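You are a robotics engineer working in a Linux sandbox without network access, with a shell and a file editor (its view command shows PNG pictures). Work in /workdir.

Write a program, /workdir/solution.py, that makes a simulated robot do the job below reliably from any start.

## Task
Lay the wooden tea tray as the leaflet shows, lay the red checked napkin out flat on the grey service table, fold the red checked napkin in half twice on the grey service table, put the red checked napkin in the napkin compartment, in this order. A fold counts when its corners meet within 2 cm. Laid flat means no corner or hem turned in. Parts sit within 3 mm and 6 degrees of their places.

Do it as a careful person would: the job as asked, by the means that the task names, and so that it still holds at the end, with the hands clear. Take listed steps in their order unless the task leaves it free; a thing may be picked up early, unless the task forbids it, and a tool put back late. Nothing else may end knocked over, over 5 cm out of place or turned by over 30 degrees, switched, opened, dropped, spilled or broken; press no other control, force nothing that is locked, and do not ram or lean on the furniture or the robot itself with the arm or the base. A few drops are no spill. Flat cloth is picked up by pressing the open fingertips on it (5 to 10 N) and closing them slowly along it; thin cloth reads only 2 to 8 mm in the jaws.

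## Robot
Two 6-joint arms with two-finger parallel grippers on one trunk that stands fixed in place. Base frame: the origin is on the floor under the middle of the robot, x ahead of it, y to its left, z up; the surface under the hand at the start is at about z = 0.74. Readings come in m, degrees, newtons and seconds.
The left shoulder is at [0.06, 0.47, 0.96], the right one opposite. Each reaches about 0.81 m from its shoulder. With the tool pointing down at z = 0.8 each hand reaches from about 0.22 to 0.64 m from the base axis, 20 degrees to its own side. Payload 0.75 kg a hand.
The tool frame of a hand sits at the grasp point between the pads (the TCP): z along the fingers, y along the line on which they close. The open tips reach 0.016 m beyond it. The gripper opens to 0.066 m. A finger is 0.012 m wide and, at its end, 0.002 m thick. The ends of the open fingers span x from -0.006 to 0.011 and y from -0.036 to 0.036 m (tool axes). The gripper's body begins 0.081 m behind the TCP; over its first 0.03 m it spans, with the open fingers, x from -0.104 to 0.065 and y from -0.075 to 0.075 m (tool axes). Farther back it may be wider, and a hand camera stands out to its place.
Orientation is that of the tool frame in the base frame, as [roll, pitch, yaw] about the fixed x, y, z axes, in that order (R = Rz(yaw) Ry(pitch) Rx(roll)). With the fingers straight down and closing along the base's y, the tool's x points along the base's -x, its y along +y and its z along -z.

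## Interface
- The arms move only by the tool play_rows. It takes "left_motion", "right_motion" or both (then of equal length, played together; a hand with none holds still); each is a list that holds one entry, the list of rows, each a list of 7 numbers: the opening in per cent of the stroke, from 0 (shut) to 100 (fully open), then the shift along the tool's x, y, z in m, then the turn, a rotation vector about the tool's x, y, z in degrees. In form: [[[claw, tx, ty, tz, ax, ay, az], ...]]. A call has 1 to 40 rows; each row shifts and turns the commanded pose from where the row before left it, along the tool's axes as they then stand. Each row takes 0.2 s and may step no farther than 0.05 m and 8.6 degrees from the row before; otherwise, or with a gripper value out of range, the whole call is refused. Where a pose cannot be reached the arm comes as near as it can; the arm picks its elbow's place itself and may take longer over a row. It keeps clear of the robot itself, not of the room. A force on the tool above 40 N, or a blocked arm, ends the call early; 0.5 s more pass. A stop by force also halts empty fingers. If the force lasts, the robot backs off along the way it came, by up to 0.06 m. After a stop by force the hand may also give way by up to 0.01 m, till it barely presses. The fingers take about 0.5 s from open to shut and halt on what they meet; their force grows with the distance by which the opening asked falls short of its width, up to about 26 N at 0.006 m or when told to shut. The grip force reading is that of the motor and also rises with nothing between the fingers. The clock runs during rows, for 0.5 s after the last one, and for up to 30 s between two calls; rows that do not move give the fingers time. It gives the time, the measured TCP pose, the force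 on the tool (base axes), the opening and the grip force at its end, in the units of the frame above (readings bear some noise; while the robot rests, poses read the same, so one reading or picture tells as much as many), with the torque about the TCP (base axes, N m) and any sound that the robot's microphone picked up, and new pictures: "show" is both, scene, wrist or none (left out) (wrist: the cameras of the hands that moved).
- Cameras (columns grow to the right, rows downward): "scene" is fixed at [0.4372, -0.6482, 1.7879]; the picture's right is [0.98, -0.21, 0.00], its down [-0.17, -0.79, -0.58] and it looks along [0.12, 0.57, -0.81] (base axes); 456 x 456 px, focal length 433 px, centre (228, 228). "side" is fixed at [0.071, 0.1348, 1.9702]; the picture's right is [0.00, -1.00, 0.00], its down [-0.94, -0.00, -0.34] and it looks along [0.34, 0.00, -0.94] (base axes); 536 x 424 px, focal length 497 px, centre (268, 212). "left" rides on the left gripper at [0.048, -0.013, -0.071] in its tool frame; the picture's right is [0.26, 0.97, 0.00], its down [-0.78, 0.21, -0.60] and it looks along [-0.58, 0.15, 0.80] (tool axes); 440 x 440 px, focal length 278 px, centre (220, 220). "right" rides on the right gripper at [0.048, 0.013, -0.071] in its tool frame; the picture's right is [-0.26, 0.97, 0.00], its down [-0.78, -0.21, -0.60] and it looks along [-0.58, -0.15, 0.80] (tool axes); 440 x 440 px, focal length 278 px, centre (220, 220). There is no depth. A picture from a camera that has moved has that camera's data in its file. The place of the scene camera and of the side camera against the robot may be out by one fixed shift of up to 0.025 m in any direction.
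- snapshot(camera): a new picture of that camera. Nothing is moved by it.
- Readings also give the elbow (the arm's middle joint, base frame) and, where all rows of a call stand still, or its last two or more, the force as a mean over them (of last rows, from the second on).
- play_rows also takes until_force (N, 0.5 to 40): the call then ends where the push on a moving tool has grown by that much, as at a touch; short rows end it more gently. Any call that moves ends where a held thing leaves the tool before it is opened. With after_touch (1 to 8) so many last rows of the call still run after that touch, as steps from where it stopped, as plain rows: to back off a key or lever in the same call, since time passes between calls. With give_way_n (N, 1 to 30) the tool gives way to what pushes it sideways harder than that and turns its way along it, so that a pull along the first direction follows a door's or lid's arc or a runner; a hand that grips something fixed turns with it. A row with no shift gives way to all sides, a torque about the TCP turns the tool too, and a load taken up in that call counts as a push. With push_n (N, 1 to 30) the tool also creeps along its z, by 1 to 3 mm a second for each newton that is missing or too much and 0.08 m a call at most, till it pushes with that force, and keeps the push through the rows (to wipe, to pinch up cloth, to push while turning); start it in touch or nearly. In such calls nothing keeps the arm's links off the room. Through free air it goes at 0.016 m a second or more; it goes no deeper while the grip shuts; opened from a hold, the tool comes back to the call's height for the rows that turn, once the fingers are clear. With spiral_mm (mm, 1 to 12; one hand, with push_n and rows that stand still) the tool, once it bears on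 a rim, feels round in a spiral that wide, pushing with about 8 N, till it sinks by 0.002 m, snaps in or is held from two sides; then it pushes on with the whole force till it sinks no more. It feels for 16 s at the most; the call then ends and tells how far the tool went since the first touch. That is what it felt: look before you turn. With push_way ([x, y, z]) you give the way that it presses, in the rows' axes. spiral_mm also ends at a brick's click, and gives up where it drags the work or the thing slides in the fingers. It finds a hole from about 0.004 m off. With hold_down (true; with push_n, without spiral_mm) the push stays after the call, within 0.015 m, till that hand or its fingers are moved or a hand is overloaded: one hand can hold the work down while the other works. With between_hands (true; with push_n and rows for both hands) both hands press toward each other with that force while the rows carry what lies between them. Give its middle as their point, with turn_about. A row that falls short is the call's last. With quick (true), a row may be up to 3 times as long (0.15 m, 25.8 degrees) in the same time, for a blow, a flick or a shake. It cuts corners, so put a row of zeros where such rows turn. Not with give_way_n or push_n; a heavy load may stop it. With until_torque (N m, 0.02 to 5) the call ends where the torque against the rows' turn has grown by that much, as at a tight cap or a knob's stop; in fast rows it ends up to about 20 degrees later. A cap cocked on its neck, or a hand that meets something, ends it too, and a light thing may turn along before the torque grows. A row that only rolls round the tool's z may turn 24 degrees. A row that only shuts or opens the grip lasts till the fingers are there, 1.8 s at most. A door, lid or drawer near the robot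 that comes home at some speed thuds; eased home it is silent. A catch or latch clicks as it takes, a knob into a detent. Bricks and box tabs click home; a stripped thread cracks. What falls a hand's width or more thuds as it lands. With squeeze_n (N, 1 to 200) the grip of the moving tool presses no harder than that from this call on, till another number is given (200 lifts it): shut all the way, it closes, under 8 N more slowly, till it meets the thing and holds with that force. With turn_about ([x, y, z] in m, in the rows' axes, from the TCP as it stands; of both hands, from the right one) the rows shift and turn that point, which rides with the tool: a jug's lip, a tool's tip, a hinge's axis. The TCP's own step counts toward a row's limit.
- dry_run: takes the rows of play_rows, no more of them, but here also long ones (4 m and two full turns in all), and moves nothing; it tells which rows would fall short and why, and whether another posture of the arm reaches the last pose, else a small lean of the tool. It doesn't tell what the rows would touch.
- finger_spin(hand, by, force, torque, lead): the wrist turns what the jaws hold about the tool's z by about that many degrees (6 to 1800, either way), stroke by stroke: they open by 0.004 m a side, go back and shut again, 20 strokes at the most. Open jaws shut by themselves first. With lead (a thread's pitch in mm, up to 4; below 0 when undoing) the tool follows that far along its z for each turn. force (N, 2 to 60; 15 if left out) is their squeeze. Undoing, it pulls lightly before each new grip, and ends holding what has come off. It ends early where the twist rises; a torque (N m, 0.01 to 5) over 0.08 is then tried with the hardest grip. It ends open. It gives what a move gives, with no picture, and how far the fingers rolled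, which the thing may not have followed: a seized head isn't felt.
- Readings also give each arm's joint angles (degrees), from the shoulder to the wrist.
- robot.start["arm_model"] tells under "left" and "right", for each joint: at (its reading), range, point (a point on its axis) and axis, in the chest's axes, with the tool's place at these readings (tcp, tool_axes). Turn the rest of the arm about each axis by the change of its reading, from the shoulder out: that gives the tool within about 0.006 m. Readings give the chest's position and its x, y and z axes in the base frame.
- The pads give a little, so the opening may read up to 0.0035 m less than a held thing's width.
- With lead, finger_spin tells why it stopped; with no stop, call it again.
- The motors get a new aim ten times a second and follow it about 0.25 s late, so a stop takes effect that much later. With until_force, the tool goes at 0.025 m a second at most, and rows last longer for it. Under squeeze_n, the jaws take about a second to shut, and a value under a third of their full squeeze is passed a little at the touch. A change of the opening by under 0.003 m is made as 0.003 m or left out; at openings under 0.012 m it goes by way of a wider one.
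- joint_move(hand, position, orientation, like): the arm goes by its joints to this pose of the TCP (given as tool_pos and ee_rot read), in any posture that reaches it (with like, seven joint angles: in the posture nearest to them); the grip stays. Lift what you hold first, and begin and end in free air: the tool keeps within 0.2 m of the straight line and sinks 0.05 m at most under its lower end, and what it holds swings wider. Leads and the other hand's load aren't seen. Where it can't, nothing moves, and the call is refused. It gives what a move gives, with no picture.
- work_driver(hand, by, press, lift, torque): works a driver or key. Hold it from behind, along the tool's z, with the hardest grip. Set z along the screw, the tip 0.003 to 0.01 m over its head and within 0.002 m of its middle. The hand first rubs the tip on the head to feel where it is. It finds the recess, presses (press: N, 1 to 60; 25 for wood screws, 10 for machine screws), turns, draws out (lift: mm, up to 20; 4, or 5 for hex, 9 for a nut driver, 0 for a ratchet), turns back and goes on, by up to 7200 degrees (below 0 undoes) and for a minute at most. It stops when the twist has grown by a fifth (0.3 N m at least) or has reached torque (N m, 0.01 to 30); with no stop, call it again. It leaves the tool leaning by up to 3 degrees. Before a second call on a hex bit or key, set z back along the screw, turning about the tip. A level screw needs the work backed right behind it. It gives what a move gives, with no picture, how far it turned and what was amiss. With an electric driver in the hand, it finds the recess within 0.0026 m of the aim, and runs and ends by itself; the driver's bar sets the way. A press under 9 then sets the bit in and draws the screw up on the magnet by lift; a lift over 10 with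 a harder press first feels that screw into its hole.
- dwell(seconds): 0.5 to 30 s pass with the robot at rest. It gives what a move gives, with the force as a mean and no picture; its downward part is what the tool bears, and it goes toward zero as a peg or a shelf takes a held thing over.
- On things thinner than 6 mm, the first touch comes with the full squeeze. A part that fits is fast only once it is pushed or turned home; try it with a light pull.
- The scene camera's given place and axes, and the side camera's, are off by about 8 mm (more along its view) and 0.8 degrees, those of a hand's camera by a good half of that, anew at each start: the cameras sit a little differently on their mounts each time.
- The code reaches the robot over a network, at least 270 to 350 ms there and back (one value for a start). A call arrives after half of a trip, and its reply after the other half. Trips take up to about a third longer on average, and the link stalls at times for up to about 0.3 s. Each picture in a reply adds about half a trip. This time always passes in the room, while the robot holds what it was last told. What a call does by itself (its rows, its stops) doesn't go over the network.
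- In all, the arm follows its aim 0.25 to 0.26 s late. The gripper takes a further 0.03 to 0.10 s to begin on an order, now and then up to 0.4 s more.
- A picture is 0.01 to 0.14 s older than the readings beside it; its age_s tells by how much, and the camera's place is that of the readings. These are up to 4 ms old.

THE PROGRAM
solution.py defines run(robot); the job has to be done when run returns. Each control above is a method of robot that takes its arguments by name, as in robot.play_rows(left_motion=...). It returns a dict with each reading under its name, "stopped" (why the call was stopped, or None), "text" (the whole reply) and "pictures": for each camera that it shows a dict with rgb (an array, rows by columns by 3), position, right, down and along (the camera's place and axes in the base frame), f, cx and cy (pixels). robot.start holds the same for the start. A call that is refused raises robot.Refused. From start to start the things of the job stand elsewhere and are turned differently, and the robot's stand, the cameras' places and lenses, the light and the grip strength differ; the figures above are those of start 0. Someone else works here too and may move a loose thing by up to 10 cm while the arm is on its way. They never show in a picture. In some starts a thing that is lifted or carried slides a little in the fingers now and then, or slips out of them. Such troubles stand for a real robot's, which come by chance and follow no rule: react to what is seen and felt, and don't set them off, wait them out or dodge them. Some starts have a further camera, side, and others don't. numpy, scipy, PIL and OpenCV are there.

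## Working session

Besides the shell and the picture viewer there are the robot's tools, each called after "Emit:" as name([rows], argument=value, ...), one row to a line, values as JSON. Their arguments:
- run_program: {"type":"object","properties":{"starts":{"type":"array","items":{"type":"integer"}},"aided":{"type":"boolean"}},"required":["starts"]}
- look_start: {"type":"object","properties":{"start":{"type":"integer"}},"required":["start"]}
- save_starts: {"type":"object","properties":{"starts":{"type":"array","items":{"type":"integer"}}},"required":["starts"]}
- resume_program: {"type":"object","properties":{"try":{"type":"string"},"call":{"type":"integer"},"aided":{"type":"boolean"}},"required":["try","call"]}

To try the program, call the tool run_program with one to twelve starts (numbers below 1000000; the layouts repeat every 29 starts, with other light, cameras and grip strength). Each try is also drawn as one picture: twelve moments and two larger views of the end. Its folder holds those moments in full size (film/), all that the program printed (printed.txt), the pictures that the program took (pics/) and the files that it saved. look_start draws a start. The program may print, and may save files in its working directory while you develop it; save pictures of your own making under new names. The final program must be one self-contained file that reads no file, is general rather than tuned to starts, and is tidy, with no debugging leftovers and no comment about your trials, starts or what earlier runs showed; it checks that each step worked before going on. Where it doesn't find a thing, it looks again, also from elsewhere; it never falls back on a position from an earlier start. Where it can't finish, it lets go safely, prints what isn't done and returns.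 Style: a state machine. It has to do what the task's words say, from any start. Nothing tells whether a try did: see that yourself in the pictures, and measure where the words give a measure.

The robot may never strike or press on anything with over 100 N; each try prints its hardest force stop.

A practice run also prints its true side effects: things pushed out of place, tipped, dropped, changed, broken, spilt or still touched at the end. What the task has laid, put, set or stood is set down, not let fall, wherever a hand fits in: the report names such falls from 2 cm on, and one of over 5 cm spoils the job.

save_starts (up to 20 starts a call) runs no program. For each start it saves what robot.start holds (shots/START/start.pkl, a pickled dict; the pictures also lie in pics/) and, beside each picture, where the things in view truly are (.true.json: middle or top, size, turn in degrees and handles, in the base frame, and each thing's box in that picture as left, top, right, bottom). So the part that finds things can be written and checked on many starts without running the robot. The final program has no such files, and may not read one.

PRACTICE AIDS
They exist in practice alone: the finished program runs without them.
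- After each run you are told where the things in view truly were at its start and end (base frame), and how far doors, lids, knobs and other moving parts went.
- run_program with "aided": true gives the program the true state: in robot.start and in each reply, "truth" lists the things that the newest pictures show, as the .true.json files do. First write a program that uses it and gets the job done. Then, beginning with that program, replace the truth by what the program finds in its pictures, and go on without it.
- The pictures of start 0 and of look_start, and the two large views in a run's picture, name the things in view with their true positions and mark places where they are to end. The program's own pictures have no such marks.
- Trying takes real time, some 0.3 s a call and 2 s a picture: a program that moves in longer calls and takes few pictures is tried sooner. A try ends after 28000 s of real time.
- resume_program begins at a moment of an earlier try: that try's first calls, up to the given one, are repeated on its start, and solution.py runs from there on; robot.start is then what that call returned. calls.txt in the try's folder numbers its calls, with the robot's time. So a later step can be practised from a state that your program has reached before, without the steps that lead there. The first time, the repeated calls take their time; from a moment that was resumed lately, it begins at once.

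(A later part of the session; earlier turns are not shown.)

```bash
cd /workdir/dev; cat xu.py xv.py xw.py e3.py
```

```text
"""napkin experiments: touchdown, re-lift by the spine, low drag"""
from xs import *
PROF={'A':(((.215,.158),(.17,.138),(.13,.118),(.085,.08),(.035,.035),(0,.012)),.02),
      'B':(((.232,.156),(.19,.146),(.15,.132),(.11,.105),(.07,.07),(.035,.038),(0,.012)),.045),
      'C':(((.232,.156),(.19,.146),(.15,.132),(.11,.105),(.07,.07),(.035,.038),(0,.012)),.02)}
class X5(X4):
    def lay2(s,end,way,kind,roll,tag):
        prof,step=PROF[kind]; sg=np.sign(np.cross(heading(end.bearing),-UP)@-way); n=len(prof)
        K=[{h:s.rolled(replace(end,centre=end.centre-d*way),h,z,sg*r*min(1,.5+i/8)) for h,r in zip(HANDS,roll)} for i,(d,z) in enumerate(prof)]
        s.run([{h:K[0][h].raised(.012) for h in HANDS},K[0]],tag,step=.025,rest=2); s.say('hang',end.bearing)
        s.run(K[1:],tag,step=step,rest=1); P=K[-1]
        s.release(P,way); s.run([{'left':P['left'].shifted(np.array([0.03,.12,.2])),'right':viewpoint(s.rig['right'],at_height(end.centre-.09*way,TABLE_Z),.24,0,0)}],tag+' off',step=.045,opening=FULL_OPENING,rest=1,show=True)
        s.say(tag+' done',end.bearing,None)
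    def pinch2(s,w,far,heel,push=6,bias=(0,0),slow=8):
        rig=s.rig; C=s.C() if not MOCK else np.array([[.295,.22,.74],[.295,-.10,.74],[.295,-.10,.74],[.295,.22,.74]])
        A,B=C[[0,3]].mean(0),C[[1,2]].mean(0); n=unit(level(A-B)); e=np.cross(n,UP); mid=(A+B)/2
        span=s.leaning(Span(None,0,0,(0,20),(True,False)).through(mid+.15*e,mid+.0*e))
        s.run([{'left':span.pose('left',.16).shifted(np.array([.02,.08,0])),'right':span.pose('right',.16).shifted(np.array([0,-.06,0]))}],'pinch2',opening=w,step=.04)
        E=s.aim(span,w,dict(left=(.012,.026),right=(.011,.02)),dict(left=(n,0),right=(n,1))); strip=E['right'][1]
        span=s.leaning(span.through(E['left'][0]-far*e+bias[0]*n,E['right'][0]+(strip+heel)*e+bias[1]*n))
        G={h:span.upright(h) for h in HANDS}; pressed,log=s.land(G,w,push,n,.002); along=[(rig[h].pose(toe(G[h].R))-span.end(h))@e for h in HANDS]
        off=[s.seen('left',G['left'],-e,(.006,.02),n),s.seen('right',G['right'],e,(.011-heel,.02-heel),n)]
        s.close(G,pressed,dict(left=0,right=0)); ws=[round(rig[h].opening*1e4) for h in HANDS]
        for k in range(0):
            empty=[h for h in HANDS if rig[h].opening<.0012]
            if not empty: break
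            rig.follow({h:[G[h].raised(.02)] for h in empty},step=.01); rig.grip(empty,w+.006,2)
            pressed,_=s.land({h:G[h].shifted(.002*e) for h in empty},w+.006,push+2,n,1); s.close(empty,pressed,dict(left=0,right=0)); ws+=[round(rig[h].opening*1e4) for h in empty]
        new=span.through(*[rig[h].pose(toe(G[h].R)) for h in HANDS]); sh=[(new.end(h)-span.end(h))@n for h in HANDS]; span=new
        s.run([span.poses(.03)],'pinch2',opening=0,step=.01)
        print('  F2 strip',mm([strip]),'land',log[-1],'seen',mm(off),'along',mm(along),'shut',mm(sh),'w',*ws,'len',mm([span.length]))
        if min(rig[h].opening for h in HANDS)<.0007: raise Trouble('no pinch')
        return span
    def fold2(s,span,head,end_at,kind,roll,tension=0):
        way=heading(head); end=replace(span,centre=np.array([*end_at,0]),bearing=head-90,length=span.length+tension); top=end.centre-.225*way
        s.run([span.poses(.18)]+[replace(span,centre=span.centre+f*(level(top-span.centre)),bearing=span.bearing+f*(end.bearing-span.bearing),length=span.length+f*tension).poses(.18) for f in(.25,.5,.75)],'F2 up',step=.025)
        s.lay2(end,way,kind,roll,'F2'); return end
    def again(s,end,kind,roll,pin=.024,out=.009,push=6):
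        rig=s.rig; v=heading(end.bearing-90); w=pin+out; s.r.tag='again'
        span=replace(end,centre=end.centre-.012*v,length=end.length-.008,leans=(end.leans[0]+2,end.leans[1]+2)); s.run([span.poses(.13),span.poses(.06)],'again',opening=FULL_OPENING,rest=1,show=True); E=[]
        for h in HANDS:
            p=span.end(h)+.03*v
            try: reach=Cloth([rig.views[h]],p,.1,TABLE_Z+.006).edge(p,-v,.008)[0]
            except Trouble: reach=.042; print('  hidden',h)
            E.append(p-reach*v+(pin-w/2)*v if not MOCK else span.end(h))
        span=span.through(*E); G={h:span.upright(h,.002).turned(turn(-np.degrees(.002/w)*np.cross(UP,v)),span.end(h)) for h in HANDS}
        s.run([{h:G[h].raised(.03) for h in HANDS}],'again',opening=w)
        pressed,log=s.land(G,w,push,v,1); s.close(G,pressed,dict(left=0,right=0),{h:v for h in HANDS})
        span=span.through(*[rig[h].pose(toe(G[h].R)) for h in HANDS]); s.run([replace(span,centre=span.centre-.006*v).poses(.03)],'again',opening=0,step=.01)
        print('  again at',*[mm([(e-end.centre)@v]) for e in E],'w',*[round(rig[h].opening*1e4) for h in HANDS])
        if min(rig[h].opening for h in HANDS)<.0007: raise Trouble('no pinch')
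        new=replace(span,centre=end.centre,bearing=end.bearing); s.relift(new,-v); s.lay2(new,-v,kind,roll,'F3'); return new
    def carry(s,cl,head,pin,low,drop=.002,push=7,z=.045,out=.009,trail=.11,step=.025,spread=0):
        rig=s.rig; h='right'; s.r.tag='take'; box=s.tray(COMPARTMENT)
        n=-heading(head); c=at_height(cl.centre+.07*n,TABLE_Z); f=wrap(head+90)
        try: reach=Cloth([rig.views[h]],c,.16,TABLE_Z+.006).edge(c,-n,.015)[0]
        except Trouble: reach=.085; print('  spine hidden')
        edge=c-n*reach
        w=pin+out; inner=at_height(edge+pin*n,TABLE_Z+.003); make=lambda l:standing_on(inner-w/2*n,facing(f,l)).turned(turn(-np.degrees(drop/w)*np.cross(UP,n)),inner)
        l=next((l for l in sorted(range(-44,45,2),key=abs) if all(fine(h,P) for P in(make(l),make(l).raised(.04),make(l).shifted(.02*n)))),None)
        if l is None: raise Trouble('no reach for take')
        G=make(l); rig.travel(h,G.raised(.05),opening=w,rest=1); pressed,log=s.land({h:G},w,push,n,1); s.close([h],pressed,{h:0},{h:n}); w0=rig[h].opening
        p=at_height(rig[h].pose(TIP),TABLE_Z); one=lambda q,z,t,l=0:{h:tilted(h,at_height(q,TABLE_Z+z),facing(t+90,l))}
        s.run([one(p-.008*n,min(low,.03),head,l)],'take',opening=0,step=.008,rest=1); s.say('C lift',head-90)
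        if rig[h].opening<.0007: raise Trouble('no hold')
        E=box-(.092-pin)*Y-.008*EX; p=p-.008*n; K=[]; t=head; zl=min(low,.03)
        for q,zz in((box+.2*Y-.008*EX,low),(box+.155*Y-.008*EX,z),(box+.07*Y-.008*EX,z),(box-.0*Y-.008*EX,min(z-.005,low+.012)),(E,.018)):
            m=int(norm(level(q-p))/.02)+1; d=level(q-p)/m; z0=zl
            for i in range(m):
                t+=np.degrees(np.sin(np.radians(bearing(d)-t))*norm(d)/trail); p=p+d; l*=.8; zl=z0+(zz-z0)*(i+1)/m; K.append(one(p,zl,t,l))
            if len(K)==m: first=m; t1=t
        s.run(K[:first],'carry',step=step); s.run(K[first:],'carry',step=step,rest=1)
        P=K[-1][h]; s.say('C low',180)
        if spread:
            G=standing_on(at_height(P(TIP),TABLE_Z+.009),facing(t+90,0)); rig.go(h,G.raised(-.003),step=.005,rest=1); pressed={'push_n':3,'push_way':(-G.R[2]).tolist()}
            rig.grip([h],0,2,**pressed); d=rig[h].pose.R.T@(-Y); ws=np.r_[0,np.linspace(.014,spread,5)]
            rig.play({h:[[100*b/FULL_OPENING,*(0*d*(b-a)/2),0,0,0] for a,b in zip(ws,ws[1:])]},**pressed); s.run([{h:G.raised(u)} for u in(.03,.12)],'carry',step=.012)
        else: rig.grip([h],.022,2); s.run([{h:P.shifted(-pin*.7*Y).raised(u)} for u in(.022,.12)],'carry',step=.012)
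        s.r.tag='C done'; rig.travel(h,viewpoint(rig[h],box,.28,0,0),opening=FULL_OPENING,rest=1,show=True); s.say('C done',180,None); print('  in box',mm((s.N()['centre']-box)[:2]),'t %.0f'%t)
"""napkin experiments: fingers levelled by feel, lay variants"""
from xu import *
def tips(arm): return arm.pose(toe(arm.pose.R)+np.array([[0,-.5,0],[0,.5,0]])*arm.opening)[:,2]
def rock(rig,angles,pressed):
    rows={}
    for hand,angle in angles.items():
        axes,claw=rig[hand].pose.R,100*rig[hand].claw/FULL_OPENING; roll=axes.T@unit(np.cross(axes[:,1],UP))*angle; t=toe(axes)
        rows[hand]=[[claw,*(t-turn(roll)@t),*roll]]+2*[[claw]+6*[0]]
    rig.play(rows,**pressed)
def slope(arm): return np.degrees(np.diff(tips(arm))[0]/arm.opening)
class X6(X5):
    def T(s,h): P=s.rig[h].pose; return np.array(s.r.last[h+'_wrist_torque'])@unit(np.cross(P.R[:,1],UP))
    def press(s,goals,w,push):
        rig=s.rig; rig.settle({h:g.raised(.014) for h,g in goals.items()},within=.0015,tries=2); paths={}
        for h,g in goals.items():
            out=unit(level(g.p-SHOULDERS[h])); paths[h]=[g.raised(.006),g.turned(turn(.8*np.cross(UP,out)),g(TIP)).shifted(-.003*out-.004*UP)]
        rig.follow(paths,step=.005,rest=1); pressed={"push_n":push,"push_way":unit(sum(-g.R[2] for g in goals.values())).tolist()}
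        rig.grip(goals,w,3,**pressed); return pressed
    def balance(s,G,pressed):
        rig=s.rig; H={h:[] for h in G}; log={h:[] for h in G}
        for k,to in enumerate((1.6,-1.6)):
            rock(rig,{h:to*1.12-slope(rig[h]) for h in G},pressed)
            for h in G: H[h].append(tips(rig[h])[k]); log[h].append(s.T(h))
        want={h:float(np.clip(np.degrees((H[h][1]-H[h][0])/rig[h].opening),-1.3,1.3)) for h in G}
        for k in range(3):
            e={h:want[h]-slope(rig[h]) for h in G}
            if max(map(abs,e.values()))<.15: break
            rock(rig,{h:(x+.15*np.sign(x)*(k==0 or x<0))*(abs(x)>=.15) for h,x in e.items()},pressed)
        print('  bal',*['%s %.2f %.2f T %.2f %.2f %.2f'%(h[0],want[h],slope(rig[h]),*log[h],s.T(h)) for h in G])
    def land(s,G,w,push,across,tol=.0025):
        rig=s.rig; A=dict(G); log=[]
        for k in range(3):
            pressed=s.press(A,w,push); err={h:(rig[h].pose(toe(G[h].R))-G[h](toe(G[h].R)))@across for h in G}; log.append(mm(err.values()))
            if max(map(abs,err.values()))<tol or k==2: break
            A={h:A[h].shifted(-.7*err[h]*across) for h in G}; rig.follow({h:[rig[h].pose.raised(.014)] for h in G},step=.01)
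        if abs(G[list(G)[0]].R[2,1])<.01: s.balance(G,pressed)
        else: level_fingers(rig,G,pressed)
        log.append(mm([(rig[h].pose(toe(G[h].R))-G[h](toe(G[h].R)))@across for h in G])); return pressed,log
    def fold1(s,x,y,w=.045,shift=(0,0)):
        rig=s.rig; C=s.C()[[1,2,0,3]]
        span=Span(None,0,0,(0,8)).through(C[2:].mean(0),C[:2].mean(0)); span.length-=.03; near=heading(span.bearing+90)
        s.run([span.poses(.2)],'pinch',opening=w,step=.045)
        E=s.aim(span,w,dict(left=(.01,.018),right=(.004,.016)),{h:(near,0) for h in HANDS})
        span=span.through(E['left'][0]-.006*span.outward('left')+shift[0]*near,E['right'][0]-.012*span.outward('right')+shift[1]*near)
        G={h:span.upright(h) for h in HANDS}; pressed,log=s.land(G,w,6,near); s.close(G,pressed,dict(left=0,right=0))
        span=span.through(*[rig[h].pose(toe(G[h].R)) for h in HANDS]); s.run([span.poses(.03)],'pinch',opening=0,step=.01)
        print('  F1 land',*log,'w',*[round(rig[h].opening*1e4) for h in HANDS])
        if min(rig[h].opening for h in HANDS)<.0007: raise Trouble('no pinch')
        end=replace(span,centre=np.array([x,y,0]),bearing=90,leans=(2,20)); way=EX
        s.run([replace(span,leans=(4,18)).poses(.17)],'F1 up',step=.025)
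        P=s.lay(end,way,((.26,.165),(.21,.145),(.16,.128),(.10,.09),(.04,.037),(0,.012)),tag='F1')
        s.release(P,way); s.say('F1 done')
    def swing(s,span,head,end_at,tension):
        way=heading(head); end=replace(span,centre=np.array([*end_at,0]),bearing=head-90,length=span.length+tension); top=end.centre-.225*way
        s.run([span.poses(.18)]+[replace(span,centre=span.centre+f*(level(top-span.centre)),bearing=span.bearing+f*(end.bearing-span.bearing),length=span.length+f*tension).poses(.18) for f in(.25,.5,.75)],'F2 up',step=.025)
        return end,way
    def lay3(s,end,way,tag,roll=(5,25),lean=(0,0),tilt=0,tension=0,drift=0,kind='B',hang=False):
        prof,step=PROF[kind]; sg=np.sign(np.cross(heading(end.bearing),-UP)@-way); u=heading(end.bearing)
        end=replace(end,leans=tuple(np.add(end.leans,lean)),length=end.length+tension)
        K=[{h:s.rolled(replace(end,centre=end.centre-d*way-drift*d*u),h,z+(tilt*min(1,d/.11)/2*(1 if h=='left' else -1)),sg*r*min(1,.5+i/8)) for h,r in zip(HANDS,roll)} for i,(d,z) in enumerate(prof)]
        s.run([{h:K[0][h].raised(.016) for h in HANDS},K[0]],tag,step=.025,rest=2)
        if hang: s.say('hang',end.bearing)
        s.run(K[1:],tag,step=step,rest=1); s.say(tag,end.bearing); return K[-1]
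    def off(s,P,end,way,tag='F2'):
        s.release(P,way); s.run([{'left':P['left'].shifted(np.array([0.03,.12,.2])),'right':viewpoint(s.rig['right'],at_height(end.centre-.09*way,TABLE_Z),.24,0,0)}],tag+' off',step=.045,opening=FULL_OPENING,rest=1,show=True)
        s.say(tag+' done',end.bearing,None)
    def square(s,anchor,flat,depth=.03,tag='sq'):
        rig=s.rig; s.r.tag=tag; C=s.C() if not MOCK else np.array([[.47,0,.74]]*4); p=np.array([C[:,0].min()-.012,C[:,1].min()-.014,TABLE_Z]); w=0 if flat else .03
        if not flat: p=p-w/2*EX
        def make(q,l): return standing_on(q,facing(0,l*.7)).turned(turn(l*.7*EX),q) if flat else standing_on(q,facing(90,l))
        l=next(l for l in range(28 if anchor else 4,50,2) if all(fine('right',P) for P in(make(p,l).raised(.03),make(p+(depth+.02)*Y,l))))
        G=make(p,l)
        if anchor:
            q=np.array([C[:,0].min()-.035,C[:,1].mean()+.135,TABLE_Z+.004]); A=next((A for A in(standing_on(q,facing(90,-a)) for a in range(6,40,2)) if clearance({'left':A,'right':G.shifted((depth+.016)*Y)})>.018 and clearance({'left':A,'right':G.raised(.04)})>.018 and fine('left',A)),None)
            if A is None: raise Trouble('no anchor')
            print('  anchor clr',round(clearance({'left':A,'right':G.shifted((depth+.014)*Y)})*1000))
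            rig.travel('left',A.raised(.04),opening=.03,rest=1); pr=s.press({'left':A},.03,5); rig.grip(['left'],.03,1,hold_down=True,**pr)
        rig.travel('right',G.raised(.04),opening=w,rest=1); rig.settle({'right':G.raised(.012)},within=.002,tries=1)
        rig.go('right',G.raised(-.004),step=.005,rest=1); pr={'push_n':3,'push_way':(-G.R[2]).tolist()}; rig.grip(['right'],w,2,**pr); p0=rig['right'].pose(TIP)
        d=rig['right'].pose.R.T@Y*(depth+.018)/8; c=100*w/FULL_OPENING; st=rig.play({'right':[[c,*d,0,0,0]]*8+[[c]+6*[0]]},**pr)
        print('  swept',mm(rig['right'].pose(TIP)-p0),'lean',l,st or '','moved',mm(s.C()[:,1]-C[:,1]) if s.say(tag+' in',90) is None else '')
        P=rig['right'].pose; rig.go('right',P.shifted(-.01*Y+.008*UP),P.shifted(-.03*Y+.06*UP),step=.01); s.say(tag+' out',90)
        if anchor: rig.go('left',A.raised(.02),A.raised(.15),step=.02); rig.park('left')
        rig.travel('right',viewpoint(rig['right'],at_height(C.mean(0)+[-.05,.08,0],TABLE_Z),.24,0,0),opening=FULL_OPENING,rest=1,show=True); s.say(tag+' done',90,None); print('  moved',mm(s.C()[:,1]-C[:,1]))
"""napkin experiments: first fold laid toward the robot, carry variants"""
from xv import *
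class X7(X6):
    def fold1(s,x,y,w=.045,back=False,bal=True):
        rig=s.rig; C=s.C()[[1,2,0,3]]
        span=Span(None,0,0,(0,8)).through(C[2:].mean(0),C[:2].mean(0)); span.length-=.03; near=heading(span.bearing+90)
        s.run([span.poses(.2)],'pinch',opening=w,step=.045)
        E=s.aim(span,w,dict(left=(.01,.018),right=(.004,.016)),{h:(near,0) for h in HANDS})
        span=span.through(E['left'][0]-.009*span.outward('left'),E['right'][0]-.012*span.outward('right'))
        G={h:span.upright(h) for h in HANDS}; pressed,log=s.land(G,w,6,near); s.close(G,pressed,dict(left=0,right=0))
        span=span.through(*[rig[h].pose(toe(G[h].R)) for h in HANDS]); s.run([span.poses(.03)],'pinch',opening=0,step=.01)
        print('  F1 land',*log,'w',*[round(rig[h].opening*1e4) for h in HANDS])
        if min(rig[h].opening for h in HANDS)<.0007: raise Trouble('no pinch')
        end=replace(span,centre=np.array([x,y,0]),bearing=90,leans=(2,14) if back else (2,20)); way=-EX if back else EX
        s.run([replace(span,leans=(4,18)).poses(.17)],'F1 up',step=.025)
        P=s.lay(end,way,((.235,.16),(.2,.145),(.16,.128),(.10,.09),(.04,.037),(0,.012)) if back else ((.26,.165),(.21,.145),(.16,.128),(.10,.09),(.04,.037),(0,.012)),tag='F1')
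        s.release(P,way); s.say('F1 done')
    def pinch2b(s,w,crease,loose,push=6,bias=(0,0)):
        rig=s.rig; C=s.C() if not MOCK else np.array([[.445,.22,.74],[.445,-.10,.74],[.445,-.10,.74],[.445,.22,.74]])
        A,B=C[[0,3]].mean(0),C[[1,2]].mean(0); n=unit(level(A-B)); e=np.cross(n,UP); mid=(A+B)/2
        span=s.leaning(Span(None,0,0,(0,20),(True,False)).through(mid-.008*e,mid-.15*e))
        s.run([{'left':span.pose('left',.16).shifted(np.array([.02,.08,0])),'right':span.pose('right',.16).shifted(np.array([0,-.06,0]))}],'pinch2',opening=w,step=.04)
        E=s.aim(span,w,dict(left=(.008,.024),right=(.014,.028)),dict(left=(n,0),right=(n,0)))
        print('  edges',*[mm([(E[h][0]-mid)@e,(E[h][0]-mid)@n]) for h in HANDS],'top',round(s.N()['top_z']*1000-740))
        span=s.leaning(span.through(E['left'][0]-loose*e+bias[0]*n,E['right'][0]+crease*e+bias[1]*n))
        G={h:span.upright(h) for h in HANDS}; pressed,log=s.land(G,w,push,n,.002); along=[(rig[h].pose(toe(G[h].R))-span.end(h))@e for h in HANDS]
        off=[s.seen('left',G['left'],-e,(.004,.014),n),s.seen('right',G['right'],e,(.004,.014),n)]
        s.close(G,pressed,dict(left=0,right=0)); ws=[round(rig[h].opening*1e4) for h in HANDS]
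        new=span.through(*[rig[h].pose(toe(G[h].R)) for h in HANDS]); sh=[(new.end(h)-span.end(h))@n for h in HANDS]; span=new
        s.run([span.poses(.03)],'pinch2',opening=0,step=.01)
        print('  F2 strip 0 land',log[-1],'seen',mm(off),'along',mm(along),'shut',mm(sh),'w',*ws,'len',mm([span.length]))
        if min(rig[h].opening for h in HANDS)<.0007: raise Trouble('no pinch')
        return span
    def carry(s,cl,head,pin,low=.015,pleat=False,drop=.002,push=7,z=.045,out=.009,trail=.11,step=.025):
        rig=s.rig; h='right'; s.r.tag='take'; box=s.tray(COMPARTMENT); off=180 if pleat else 90
        n=-heading(head); c=at_height(cl.centre+.07*n,TABLE_Z); f=wrap(head+off)
        try: reach=Cloth([rig.look(h)],c,.16,TABLE_Z+.006).edge(c,-n,.015)[0]
        except Trouble: reach=.085; print('  spine hidden')
        edge=c-n*reach; w=.04 if pleat else pin+out; inner=at_height(edge+pin*n,TABLE_Z+.003)
        make=(lambda l:standing_on(inner,facing(f,l))) if pleat else lambda l:standing_on(inner-w/2*n,facing(f,l)).turned(turn(-np.degrees(drop/w)*np.cross(UP,n)),inner)
        l=next((l for l in sorted(range(-44,45,2),key=abs) if all(fine(h,P) for P in(make(l),make(l).raised(.04),make(l).shifted(.02*n)))),None)
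        if l is None: raise Trouble('no reach for take')
        G=make(l); rig.travel(h,G.raised(.05),opening=w,rest=1); pressed=press_down(rig,{h:G},w,push); s.r.snapshot(camera=h); s.close([h],pressed,{h:0},{} if pleat else {h:n}); w0=rig[h].opening
        p=at_height(rig[h].pose(TIP),TABLE_Z); one=lambda q,z,t,l=0:{h:tilted(h,at_height(q,TABLE_Z+z),facing(t+off,l))}
        s.run([one(p-.008*n,min(low,.03),head,l)],'take',opening=0,step=.008,rest=1); s.say('C lift',head-90,h)
        if rig[h].opening<.0007: raise Trouble('no hold')
        E=box-(.092-pin)*Y-.008*EX; p=p-.008*n; K=[]; t=head; zl=min(low,.03)
        for q,zz in((box+.2*Y-.008*EX,low),(box+.155*Y-.008*EX,z),(box+.07*Y-.008*EX,z),(box-.0*Y-.008*EX,min(z-.005,low+.012)),(E,.018)):
            m=int(norm(level(q-p))/.02)+1; d=level(q-p)/m; z0=zl
            for i in range(m):
                t+=np.degrees(np.sin(np.radians(bearing(d)-t))*norm(d)/trail); p=p+d; l*=.8; zl=z0+(zz-z0)*(i+1)/m; K.append(one(p,zl,t,l))
            if len(K)==m: first=m; t1=t
        s.run(K[:first],'carry',step=step); s.say('C turn',t1-90); s.run(K[first:],'carry',step=step,rest=1)
        P=K[-1][h]; rig.grip([h],.03 if pleat else .022,2); s.run([{h:P.shifted(-pin*.7*Y*(not pleat)).raised(u)} for u in(.022,.12)],'carry',step=.012)
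        s.r.tag='C done'; rig.travel(h,viewpoint(rig[h],box,.28,0,0),opening=FULL_OPENING,rest=1,show=True); s.say('C done',180,None); print('  in box',mm((s.N()['centre']-box)[:2]),'t %.0f'%t)
from xw import X7,start_no,MOCK
STARTS=[8,9,15,17,21,25,37,38,44,46,50,54]
def run(robot):
    s=X7(robot); s.calib(); k=STARTS.index(start_no())
    tight=s.tray.p[0]<.41; crease=(.008,.017)[k%2]; loose=(.021,.028)[k//2%2]; pin,pleat=((.014,0),(.019,0),(.014,1))[k%3]
    print('back crease',crease,'loose',loose,'pin',pin,pleat)
    s.fold1(max(.295,s.edge+.03),.06,back=True)
    span=s.pinch2b(.05,crease,loose); end,way=s.swing(span,180,(.32 if tight else .335,.07),.002)
    s.off(s.lay3(end,way,'lay',tilt=0),end,way); s.rig.park('left')
    s.carry(end,180,pin,pleat=pleat)
```

```bash
cd /workdir/dev; cat src/a_base.py src/d_arms.py src/g_folding.py src/f_napkin.py
```

```text
"""Lays the tea tray, folds the napkin twice and puts it in its compartment.

Lengths are in metres and angles in degrees, in the robot's base frame unless said otherwise.
"""
from collections import Counter
from dataclasses import dataclass, field, replace
from itertools import product

import cv2
import numpy as np
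from scipy import ndimage
from scipy.optimize import least_squares
from scipy.spatial.transform import Rotation

HANDS = ("left", "right")
OTHER = dict(zip(HANDS, reversed(HANDS)))
UP = np.array([0.0, 0.0, 1.0])
TABLE_Z = 0.74


class Trouble(Exception):
    """A step did not work out; the state machine decides what follows."""


# ---------------------------------------------------------------- geometry

def turn(vector):
    return Rotation.from_rotvec(vector, degrees=True).as_matrix()


def turn_vector(matrix):
    return Rotation.from_matrix(matrix).as_rotvec(degrees=True)


def spin(angle):
    return turn(angle * UP)


def norm(vector):
    return float(np.linalg.norm(vector))


def unit(vector):
    return vector / np.maximum(np.linalg.norm(vector, axis=-1, keepdims=True), 1e-12)


def wrap(angle, period=360.0):
    return (angle + period / 2) % period - period / 2


def bearing(vector):
    return float(np.degrees(np.arctan2(vector[1], vector[0])))


def heading(angle):
    a = np.radians(angle)
    return np.stack([np.cos(a), np.sin(a), 0 * a], -1)


def at_height(point, z):
    return np.array([point[0], point[1], z])


def level(vector):
    return at_height(vector, 0.0)


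def tilt_between(a, b):
    """The shortest turn that takes direction a to direction b, as a rotation vector."""
    axis = np.cross(a, b)
    return unit(axis) * np.degrees(np.arctan2(norm(axis), a @ b))


@dataclass
class Pose:
    p: np.ndarray
    R: np.ndarray = field(default_factory=lambda: np.eye(3))

    def __matmul__(self, other):
        return Pose(self.p + self.R @ other.p, self.R @ other.R)

    def __call__(self, points):
        return self.p + np.asarray(points) @ self.R.T

    def inverse(self):
        return Pose(-self.R.T @ self.p, self.R.T)

    def shifted(self, by):
        return Pose(self.p + by, self.R)

    def raised(self, by):
        return self.shifted(by * UP)

    def turned(self, R, about):
        return Pose(about + R @ (self.p - about), R @ self.R)


def upright(pose):
    return Pose(pose.p, spin(bearing(pose.R[:, 0])))


# ---------------------------------------------------------------- the arms

UPPER_ARM, FOREARM, HAND_LENGTH = 0.3059, 0.3, 0.2
SHOULDERS = {"left": np.array([0.06, 0.47, 0.96]), "right": np.array([0.06, -0.47, 0.96])}
DOWN = np.diag([-1.0, 1.0, -1.0])
TRAVEL_HEIGHT = TABLE_Z + 0.135
PARKED = {"left": Pose(np.array([0.32, 0.42, 0.96]), DOWN), "right": Pose(np.array([0.30, -0.40, 0.96]), DOWN)}
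ROW_LIMITS = (0.0495, 8.5)
TOOL_IN_WRIST = np.array([[0.0, 0.0, 1.0], [0.0, 1.0, 0.0], [-1.0, 0.0, 0.0]])


def joints_of(hand, pose):
    """Waist, upper arm elevation, elbow bend, forearm roll, wrist pitch and wrist roll for a tool pose."""
    wrist = pose.p - HAND_LENGTH * pose.R[:, 2] - SHOULDERS[hand]
    span = min(norm(wrist), UPPER_ARM + FOREARM - 1e-4)
    elevation = np.degrees(np.arcsin(unit(wrist)[2])
                           + np.arccos((UPPER_ARM ** 2 + span ** 2 - FOREARM ** 2) / (2 * UPPER_ARM * span)))
    bend = np.degrees(np.arccos((span ** 2 - UPPER_ARM ** 2 - FOREARM ** 2) / (2 * UPPER_ARM * FOREARM)))
    forearm = spin(bearing(wrist)) @ turn([0, bend - elevation, 0])
    wrist_angles = Rotation.from_matrix(forearm.T @ pose.R @ TOOL_IN_WRIST.T).as_euler("XYX", degrees=True)
    return np.r_[bearing(wrist), elevation, bend, wrist_angles]


def pose_of(hand, joints):
    waist, elevation, bend = joints[:3]
    upper = spin(waist) @ turn([0, -elevation, 0])
    forearm = upper @ turn([0, bend, 0])
    R = forearm @ Rotation.from_euler("XYX", joints[3:], degrees=True).as_matrix() @ TOOL_IN_WRIST
    return Pose(SHOULDERS[hand] + UPPER_ARM * upper[:, 0] + FOREARM * forearm[:, 0] + HAND_LENGTH * R[:, 2], R)


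def within_reach(hand, pose):
    """Whether the arm takes this pose with some room left in every joint."""
    waist, elevation, bend, roll, pitch, wrist_roll = joints_of(hand, pose)
    return (abs(waist) < 110 and 12 < elevation < 125 and 27 < bend < 150
            and abs(roll) < 100 and 18 < pitch < 119 and abs(wrist_roll) < 165)


def joint_lag(joints, direction):
    """How far the command has to lead the joints against sag and friction, by the way each last moved."""
    lever = np.cos(np.radians(joints[1]))
    friction = np.array([0.1, 0.39 + 0.55 * lever, 0.34, 0.15, 0.17, 0.1])
    return np.array([0, lever, 0, 0, 0, 0]) + friction * direction


def hand_axes(hand, point, lean=0.0, roll=0.0):
    """Fingers down, leaning away from the shoulder towards a point, rolled about their own axis."""
    return spin(bearing(point - SHOULDERS[hand])) @ turn([0, -lean, 0]) @ spin(roll) @ DOWN


def between(hand, start, end, share):
    """A pose on the straight way between two; wide turns go the way round that the wrist allows."""
    point, change = start.p + share * (end.p - start.p), turn_vector(end.R @ start.R.T)
    first, last = joints_of(hand, start), joints_of(hand, end)
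    if norm(change) > 60 or abs(last[5] - first[5]) > 120:
        return Pose(point, pose_of(hand, first + share * (last - first)).R)
    return Pose(point, turn(share * change) @ start.R)


def fine_enough(poses, step, angle):
    return all(norm(b.p - a.p) <= step and norm(turn_vector(b.R @ a.R.T)) <= angle for a, b in zip(poses, poses[1:]))


class Arm:
    """One arm: its latest readings, its calibration and the state of its joints' friction."""

    def __init__(self, hand, start):
        self.hand = hand
        self.offsets, self.shift = np.zeros(6), np.zeros(3)
        self.direction = np.zeros(6)
        self.claw = FULL_OPENING
        self.read(start)
        given = self.reading.inverse() @ View(start["pictures"][hand]).camera
        self.given_mount = self.mount = Pose(given.p, turn(turn_vector(given.R)))

    def read(self, reply):
        angles = Rotation.from_euler("xyz", reply[self.hand + "_ee_rot"], degrees=True)
        self.reading = Pose(np.array(reply[self.hand + "_tool_pos"], float), angles.as_matrix())
        self.opening = reply[self.hand + "_grip_width"]
        self.squeeze = reply[self.hand + "_finger_force"]
        self.force = np.array(reply[self.hand + "_wrist_force"], float)

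    def pose_at(self, joints):
        return pose_of(self.hand, joints + self.offsets).shifted(self.shift)

    @property
    def pose(self):
        return self.pose_at(joints_of(self.hand, self.reading))

    def view(self, picture):
        view = View(picture, self.pose @ self.mount)
        hide_fingers(view, self.pose, self.opening)
        return view

    def rows(self, poses, opening):
        """The rows that take the tool through these true poses, and the joints' direction after each."""
        joints, direction = joints_of(self.hand, self.reading), self.direction
        command = pose_of(self.hand, joints + joint_lag(joints, direction))
        rows, directions = [], []
        for pose in poses:
            wanted = joints_of(self.hand, pose.shifted(-self.shift)) - self.offsets
            direction, joints = np.clip(direction + (wanted - joints) / 0.06, -1, 1), wanted
            following = pose_of(self.hand, joints + joint_lag(joints, direction))
            step, command = command.inverse() @ following, following
            rows.append([100 * opening / FULL_OPENING, *step.p, *turn_vector(step.R)])
            directions.append(direction)
        return np.round(rows, 6), directions


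class Rig:
    """The two arms and the calls that move them. Poses are true poses of the tool, by hand."""

    def __init__(self, robot):
        self.robot = robot
        self.arms = {hand: Arm(hand, robot.start) for hand in HANDS}
        self.views = {}

    def __getitem__(self, hand):
        return self.arms[hand]

    def play(self, rows, show=False, **options):
        """Plays rows by hand; gives the reason if the call was stopped."""
        motions = {hand + "_motion": [np.asarray(rows[hand], float).tolist()] for hand in rows}
        reply = self.robot.play_rows(**motions, show="wrist" if show else "none", **options)
        for arm in self.arms.values():
            arm.read(reply)
        for hand in rows:
            self[hand].claw = rows[hand][-1][0] / 100 * FULL_OPENING
        self.views = {hand: self[hand].view(picture) for hand, picture in reply["pictures"].items()}
        return reply["stopped"]

    def plan_rows(self, paths, opening, step, rest, pace):
        poses = {hand: [self[hand].pose] for hand in paths}
        for leg in zip(*paths.values()):
            count = 1
            while True:
                legs = {hand: [between(hand, poses[hand][-1], end, share) for share in np.linspace(0, 1, count + 1)]
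                        for hand, end in zip(paths, leg)}
                if count > 120 or all(fine_enough(part, pace * step, pace * 7) for part in legs.values()):
                    break
                count += 1 + count // 4
            for hand in paths:
                poses[hand] += legs[hand][1:]
        return {hand: self[hand].rows(route[1:] + rest * route[-1:], self[hand].claw if opening is None else opening)
                for hand, route in poses.items()}

    def follow(self, paths, opening=None, step=0.03, rest=0, show=False, **options):
        """Takes the hands through their lists of poses in step with each other."""
        for pace in (1.0, 0.75, 0.5):
            plans = self.plan_rows(paths, opening, step, rest, pace)
            steps = np.concatenate([rows for rows, _ in plans.values()])[:, 1:].reshape(-1, 2, 3)
            if np.all(np.linalg.norm(steps, axis=2) < ROW_LIMITS):
                break
        total = len(steps) // len(paths)
        for part in np.array_split(np.arange(total), -(-total // 40)):
            stopped = self.play({hand: plans[hand][0][part] for hand in paths}, show and part[-1] == total - 1, **options)
            for hand in paths:
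                self[hand].direction = plans[hand][1][part[-1]]
            if stopped:
                return stopped
        return None

    def go(self, hand, *poses, **options):
        return self.follow({hand: poses}, **options)

    def travel(self, hand, pose, **options):
        """Goes to a pose by a way that is high enough to pass over all that stands on the table."""
        ends = (self[hand].pose, pose)
        if norm(level(pose.p - ends[0].p)) > 0.02 or norm(turn_vector(pose.R @ ends[0].R.T)) > 10:
            ends = [end.raised(max(TRAVEL_HEIGHT - end.p[2], 0.0)) for end in ends]
        stops = [stop for stop, same in zip(ends, (self[hand].pose, pose)) if stop.p[2] > same.p[2] + 0.002]
        stopped = self.go(hand, *stops, pose, step=0.04, **options)
        if stopped:
            raise Trouble(f"the {hand} hand was stopped on its way: {stopped}")

    def park(self, hand):
        if norm(self[hand].pose.p - PARKED[hand].p) > 0.03:
            self.travel(hand, PARKED[hand], opening=FULL_OPENING)

    def settle(self, goals, within=0.001, tries=5, **options):
        """Repeats a move until the readings agree with the goals."""
        for _ in range(tries):
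            away = {hand: [goal] for hand, goal in goals.items() if norm(self[hand].pose.p - goal.p) > within
                    or norm(turn_vector(self[hand].pose.R @ goal.R.T)) > 500 * within}
            if not away or self.follow(away, rest=1, **options):
                return

    def grip(self, hands, opening, rows=3, **options):
        """Opens or shuts the fingers evenly over so many rows, with the hands at rest."""
        ramps = {hand: np.linspace(self[hand].claw, opening, rows + 1)[1:] for hand in hands}
        return self.play({hand: [[100 * width / FULL_OPENING] + 6 * [0] for width in ramp]
                          for hand, ramp in ramps.items()}, **options)

    def look(self, hand):
        return self[hand].view(self.robot.snapshot(camera=hand)["pictures"][hand])


# ---------------------------------------------------------------- handling the napkin

def facing(forward, lean):
    """Tool axes with the camera behind, the fingers leaning forward, and the jaws closing across that."""
    return spin(forward) @ turn([0, -lean, 0]) @ DOWN


def toe(axes):
    """The point between the finger ends that meets the table first, in the tool frame."""
    return TIP - [0.005 * np.clip(axes[2, 0] / 0.1, -1, 1), 0, 0]


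def standing_on(point, axes):
    return Pose(point - axes @ toe(axes), axes)


@dataclass
class Span:
    """Both hands on one line over the table, the left one ahead along its bearing, the jaws closing across it."""
    centre: np.ndarray
    bearing: float
    length: float
    leans: tuple
    cameras_inward: tuple = (False, False)

    def outward(self, hand):
        return heading(self.bearing) * (1 if hand == "left" else -1)

    def end(self, hand, height=0.0):
        return at_height(self.centre + self.length / 2 * self.outward(hand), TABLE_Z + height)

    def through(self, left, right):
        return replace(self, centre=(left + right) / 2, bearing=bearing(left - right), length=norm(level(left - right)))

    def upright(self, hand, height=0.0):
        """A hand's pose at its end of the line, with both fingertips equally high."""
        index, outward = HANDS.index(hand), self.outward(hand)
        lean = self.leans[index]
        return standing_on(self.end(hand, height), facing(bearing(outward), -lean) if self.cameras_inward[index]
                           else facing(bearing(-outward), lean))

    def pose(self, hand, height):
        """The same, rolled about the line no more than the hand's reach demands."""
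        upright = self.upright(hand, height)
        rolled = (upright.turned(turn(roll * self.outward(hand)), self.end(hand, height))
                  for roll in sorted(range(-55, 56), key=abs))
        return next((pose for pose in rolled if within_reach(hand, pose)), upright)

    def poses(self, height):
        return {hand: self.pose(hand, height) for hand in HANDS}


def press_down(rig, goals, opening, push):
    """Sets the open fingertips on the cloth, both of a hand equally; gives the options that keep them pressed."""
    rig.settle({hand: goal.raised(0.014) for hand, goal in goals.items()}, within=0.0015, tries=2)
    paths = {}
    for hand, goal in goals.items():
        outward = unit(level(goal.p - SHOULDERS[hand]))
        braced = goal.turned(turn(0.8 * np.cross(UP, outward)), goal(TIP))
        paths[hand] = [goal.raised(0.006), braced.shifted(-0.003 * outward - 0.004 * UP)]
    rig.follow(paths, step=0.005, rest=1)
    pressed = {"push_n": push, "push_way": unit(sum(-goal.R[2] for goal in goals.values())).tolist()}
    rig.grip(goals, opening, 3, **pressed)
    level_fingers(rig, goals, pressed)
    return pressed


def level_fingers(rig, goals, pressed):
    """Rocks the pressed hands until the line between the fingertips slopes as in the goal poses."""
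    for _ in range(2):
        errors = {hand: turn_vector(goals[hand].R @ rig[hand].pose.R.T) @ unit(np.cross(goals[hand].R[:, 1], UP))
                  for hand in goals}
        if max(map(abs, errors.values())) < 0.25:
            return
        rows = {}
        for hand, error in errors.items():
            axes, claw = rig[hand].pose.R, 100 * rig[hand].claw / FULL_OPENING
            roll = axes.T @ unit(np.cross(axes[:, 1], UP)) * (error + 0.2 * np.sign(error)) * (abs(error) >= 0.25)
            rows[hand] = [[claw, *(TIP - turn(roll) @ TIP), *roll]] + 2 * [[claw] + 6 * [0]]
        rig.play(rows, **pressed)


def gather(rig, hands, pressed, pinned=None):
    """Shuts the pressed fingers slowly; with `pinned`, the finger on that side stays where it is."""
    rows = {}
    for hand in hands:
        widths = np.r_[np.linspace(rig[hand].claw, 0.0125, 9), 0.004, 0.004]
        toward = np.zeros(3) if pinned is None else rig[hand].pose.R.T @ pinned
        rows[hand] = [[100 * after / FULL_OPENING * (after > 0.01), *toward * (before - after) / 2, 0, 0, 0]
                      for before, after in zip(widths, widths[1:])]
        rig[hand].direction[1] = -1
    rig.play(rows, **pressed)


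def look_at_edges(rig, span, opening):
    """Hovers low over both ends of a span; gives for each the cloth's edge and the breadth of its bare lower layer."""
    rig.follow({hand: [span.pose(hand, 0.12), span.pose(hand, 0.055)] for hand in HANDS}, opening, rest=1, show=True)
    found, views = {}, dict(rig.views)
    for hand in HANDS:
        end, outward, pictures = span.end(hand), span.outward(hand), [views[hand]]
        for aside in (0.025, -0.025, None):
            try:
                reach, strip = Cloth(pictures, end, 0.1).edge(end, outward, 0.018)
                break
            except Trouble:
                if aside is None:
                    raise
                rig.go(hand, span.pose(hand, 0.08).shifted(aside * outward), rest=1, show=True)
                pictures.append(rig.views[hand])
        found[hand] = end + reach * outward, strip
    return found


def lay_down(rig, span, way, travel):
    """Draws the hanging napkin along the table until the hands arrive at the span, and lets go of it."""
    stations = [replace(span, centre=span.centre - share * travel * way).poses(height)
                for share, height in ((1, 0.152), (0.67, 0.125), (0.42, 0.085), (0.17, 0.035), (0, 0.012))]
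    rig.follow({hand: [stations[0][hand]] for hand in HANDS}, step=0.02, rest=2)
    rig.follow({hand: [station[hand] for station in stations[1:]] for hand in HANDS}, step=0.02, rest=1)
    held = {hand: rig[hand].opening for hand in HANDS}
    rig.grip(HANDS, 0.022, 1)
    rig.follow({hand: [stations[-1][hand].shifted(ahead * way + up * UP)
                       for ahead, up in ((0.012, 0.006), (0.03, 0.025), (0.02, 0.13))] for hand in HANDS}, step=0.012)
    return held


# ---------------------------------------------------------------- seeing the napkin

NAPKIN_SIDE = 0.322


def disc(radius):
    size = 2 * int(round(radius)) + 1
    return cv2.getStructuringElement(cv2.MORPH_ELLIPSE, (size, size))


def largest_patch(mask):
    labels, count = ndimage.label(mask)
    if count == 0:
        return mask.astype(bool)
    return labels == 1 + np.argmax(np.bincount(labels.ravel())[1:])


def red_and_pale(view, plan, clear):
    """Two maps over a plan, each 1 at its threshold: the napkin's red checks, and its pale stripes and hem."""
    smooth = np.log(cv2.GaussianBlur(view.rgb.astype(np.float32), (0, 0), 0.8) + 4)
    pixels = view.project(plan.points)
    colour = np.dstack([sample(smooth[..., k], pixels) for k in range(3)])
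    r, g, b = np.moveaxis(colour, 2, 0)
    rough = ((r - g) - 1.5 * np.maximum(g - b, 0) > 0.3) & clear
    gap = plan.cell * ndimage.distance_transform_edt(~(rough | ((r - b > 0.35) & clear)))
    around = (gap > 0.015) & (gap < 0.05) & clear
    table = np.median(colour[around], 0) if around.any() else np.full(3, np.median(g))
    r, g, b = np.moveaxis(colour - table, 2, 0)
    return ((r - g) - 2 * np.maximum(g - b, 0)) / 0.35, (r + (r - g) - 2 * np.maximum(g - b - 0.1, 0)) / 0.35


class Cloth:
    """The napkin's footprint on a level plane round a point, put together from one or more pictures."""

    def __init__(self, views, near, span=0.36, z=TABLE_Z + 0.001):
        self.plan = plan = Plan(near[:2] - span, near[:2] + span, 0.0015, z)
        weight, red, pale = 1e-6, 0.0, 0.0
        for view in views:
            sight, clear = plan.points - view.camera.p, plan.laid(view, view.clear) > 0.99
            share = clear * (-sight[..., 2] / np.sum(sight ** 2, -1) ** 1.5) ** 2
            maps = np.clip(red_and_pale(view, plan, clear), -1, 2)
            weight, red, pale = weight + share, red + share * maps[0], pale + share * maps[1]
        self.seen, self.red, self.pale = weight > 1e-3, red / weight, pale / weight
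        checks = cv2.morphologyEx((self.red > 1).astype(np.uint8), cv2.MORPH_OPEN, disc(1))
        core = largest_patch(cv2.morphologyEx(checks, cv2.MORPH_CLOSE, disc(7)))
        border = (ndimage.distance_transform_edt(~core) < 0.02 / plan.cell) & (self.pale > 1)
        whole = cv2.morphologyEx((core | border).astype(np.uint8), cv2.MORPH_CLOSE, disc(2))
        self.mask = ndimage.binary_fill_holes(largest_patch(cv2.morphologyEx(whole, cv2.MORPH_OPEN, disc(2))))
        self.area = self.mask.sum() * plan.cell ** 2
        if self.area < 0.001:
            raise Trouble("the napkin is not in sight")
        contour = max(cv2.findContours(self.mask.astype(np.uint8), cv2.RETR_EXTERNAL, cv2.CHAIN_APPROX_NONE)[0], key=len)
        self.rim = plan.at(contour[:, 0, ::-1])
        self.centre = plan.points[self.mask].mean(0)
        self.yaw = wrap(cv2.minAreaRect(self.rim[:, :2].astype(np.float32))[2], 90)
        self.corners = np.array([self.corner(self.yaw + diagonal) for diagonal in (45, 135, 225, 315)])

    def corner(self, diagonal):
        """Where the two stretches of the rim meet that run up to its farthest point along a bearing."""
        tip = self.rim[np.argmax(self.rim @ heading(diagonal))]
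        away = self.rim - tip
        distance, side = np.linalg.norm(away, axis=1), away @ heading(diagonal + 90)
        normals, offsets = [], []
        for sign in (1, -1):
            points = self.rim[(distance > 0.008) & (distance < 0.05) & (sign * side > 0), :2]
            if len(points) < 5:
                return tip
            normal = np.linalg.svd(points - points.mean(0), full_matrices=False)[2][1]
            normals.append(normal)
            offsets.append(normal @ points.mean(0))
        crossing = at_height(np.linalg.lstsq(np.array(normals), np.array(offsets), rcond=None)[0], tip[2])
        return crossing if norm(crossing - tip) < 0.01 else tip

    def edge(self, start, way, breadth=0.025):
        """How far the cloth reaches from a point along a direction, and how wide a red strip runs along it there.

        The strip is the lower of two layers, showing beyond the pale hem of the upper one.
        """
        steps = np.arange(-0.08, 0.4, 0.0005)
        across = np.linspace(-breadth, breadth, 21)[:, None, None] * np.cross(UP, way)
        cells = self.plan.cells(start + steps[:, None] * way + across)[..., ::-1]
        inside = sample(self.mask.astype(np.float32), cells) > 0.5
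        lines, last = np.arange(len(cells)), np.max(np.arange(len(steps)) * inside, 1)
        beyond = cells[lines, np.minimum(last + 10, len(steps) - 1)]
        lines = lines[(last > 50) & (sample(self.seen.astype(np.float32), beyond) > 0.99)]
        if len(lines) < 4:
            raise Trouble("an edge of the napkin is hidden")
        inward = np.median(sample(self.red, cells[lines[:, None], last[lines, None] - np.arange(6, 50)]), 0)
        hem = inward < 0.6 * np.maximum.accumulate(np.maximum(inward, 1.5))
        return float(np.median(steps[last[lines]])), 0.0005 * (6 + np.argmax(np.r_[hem, True]))
```

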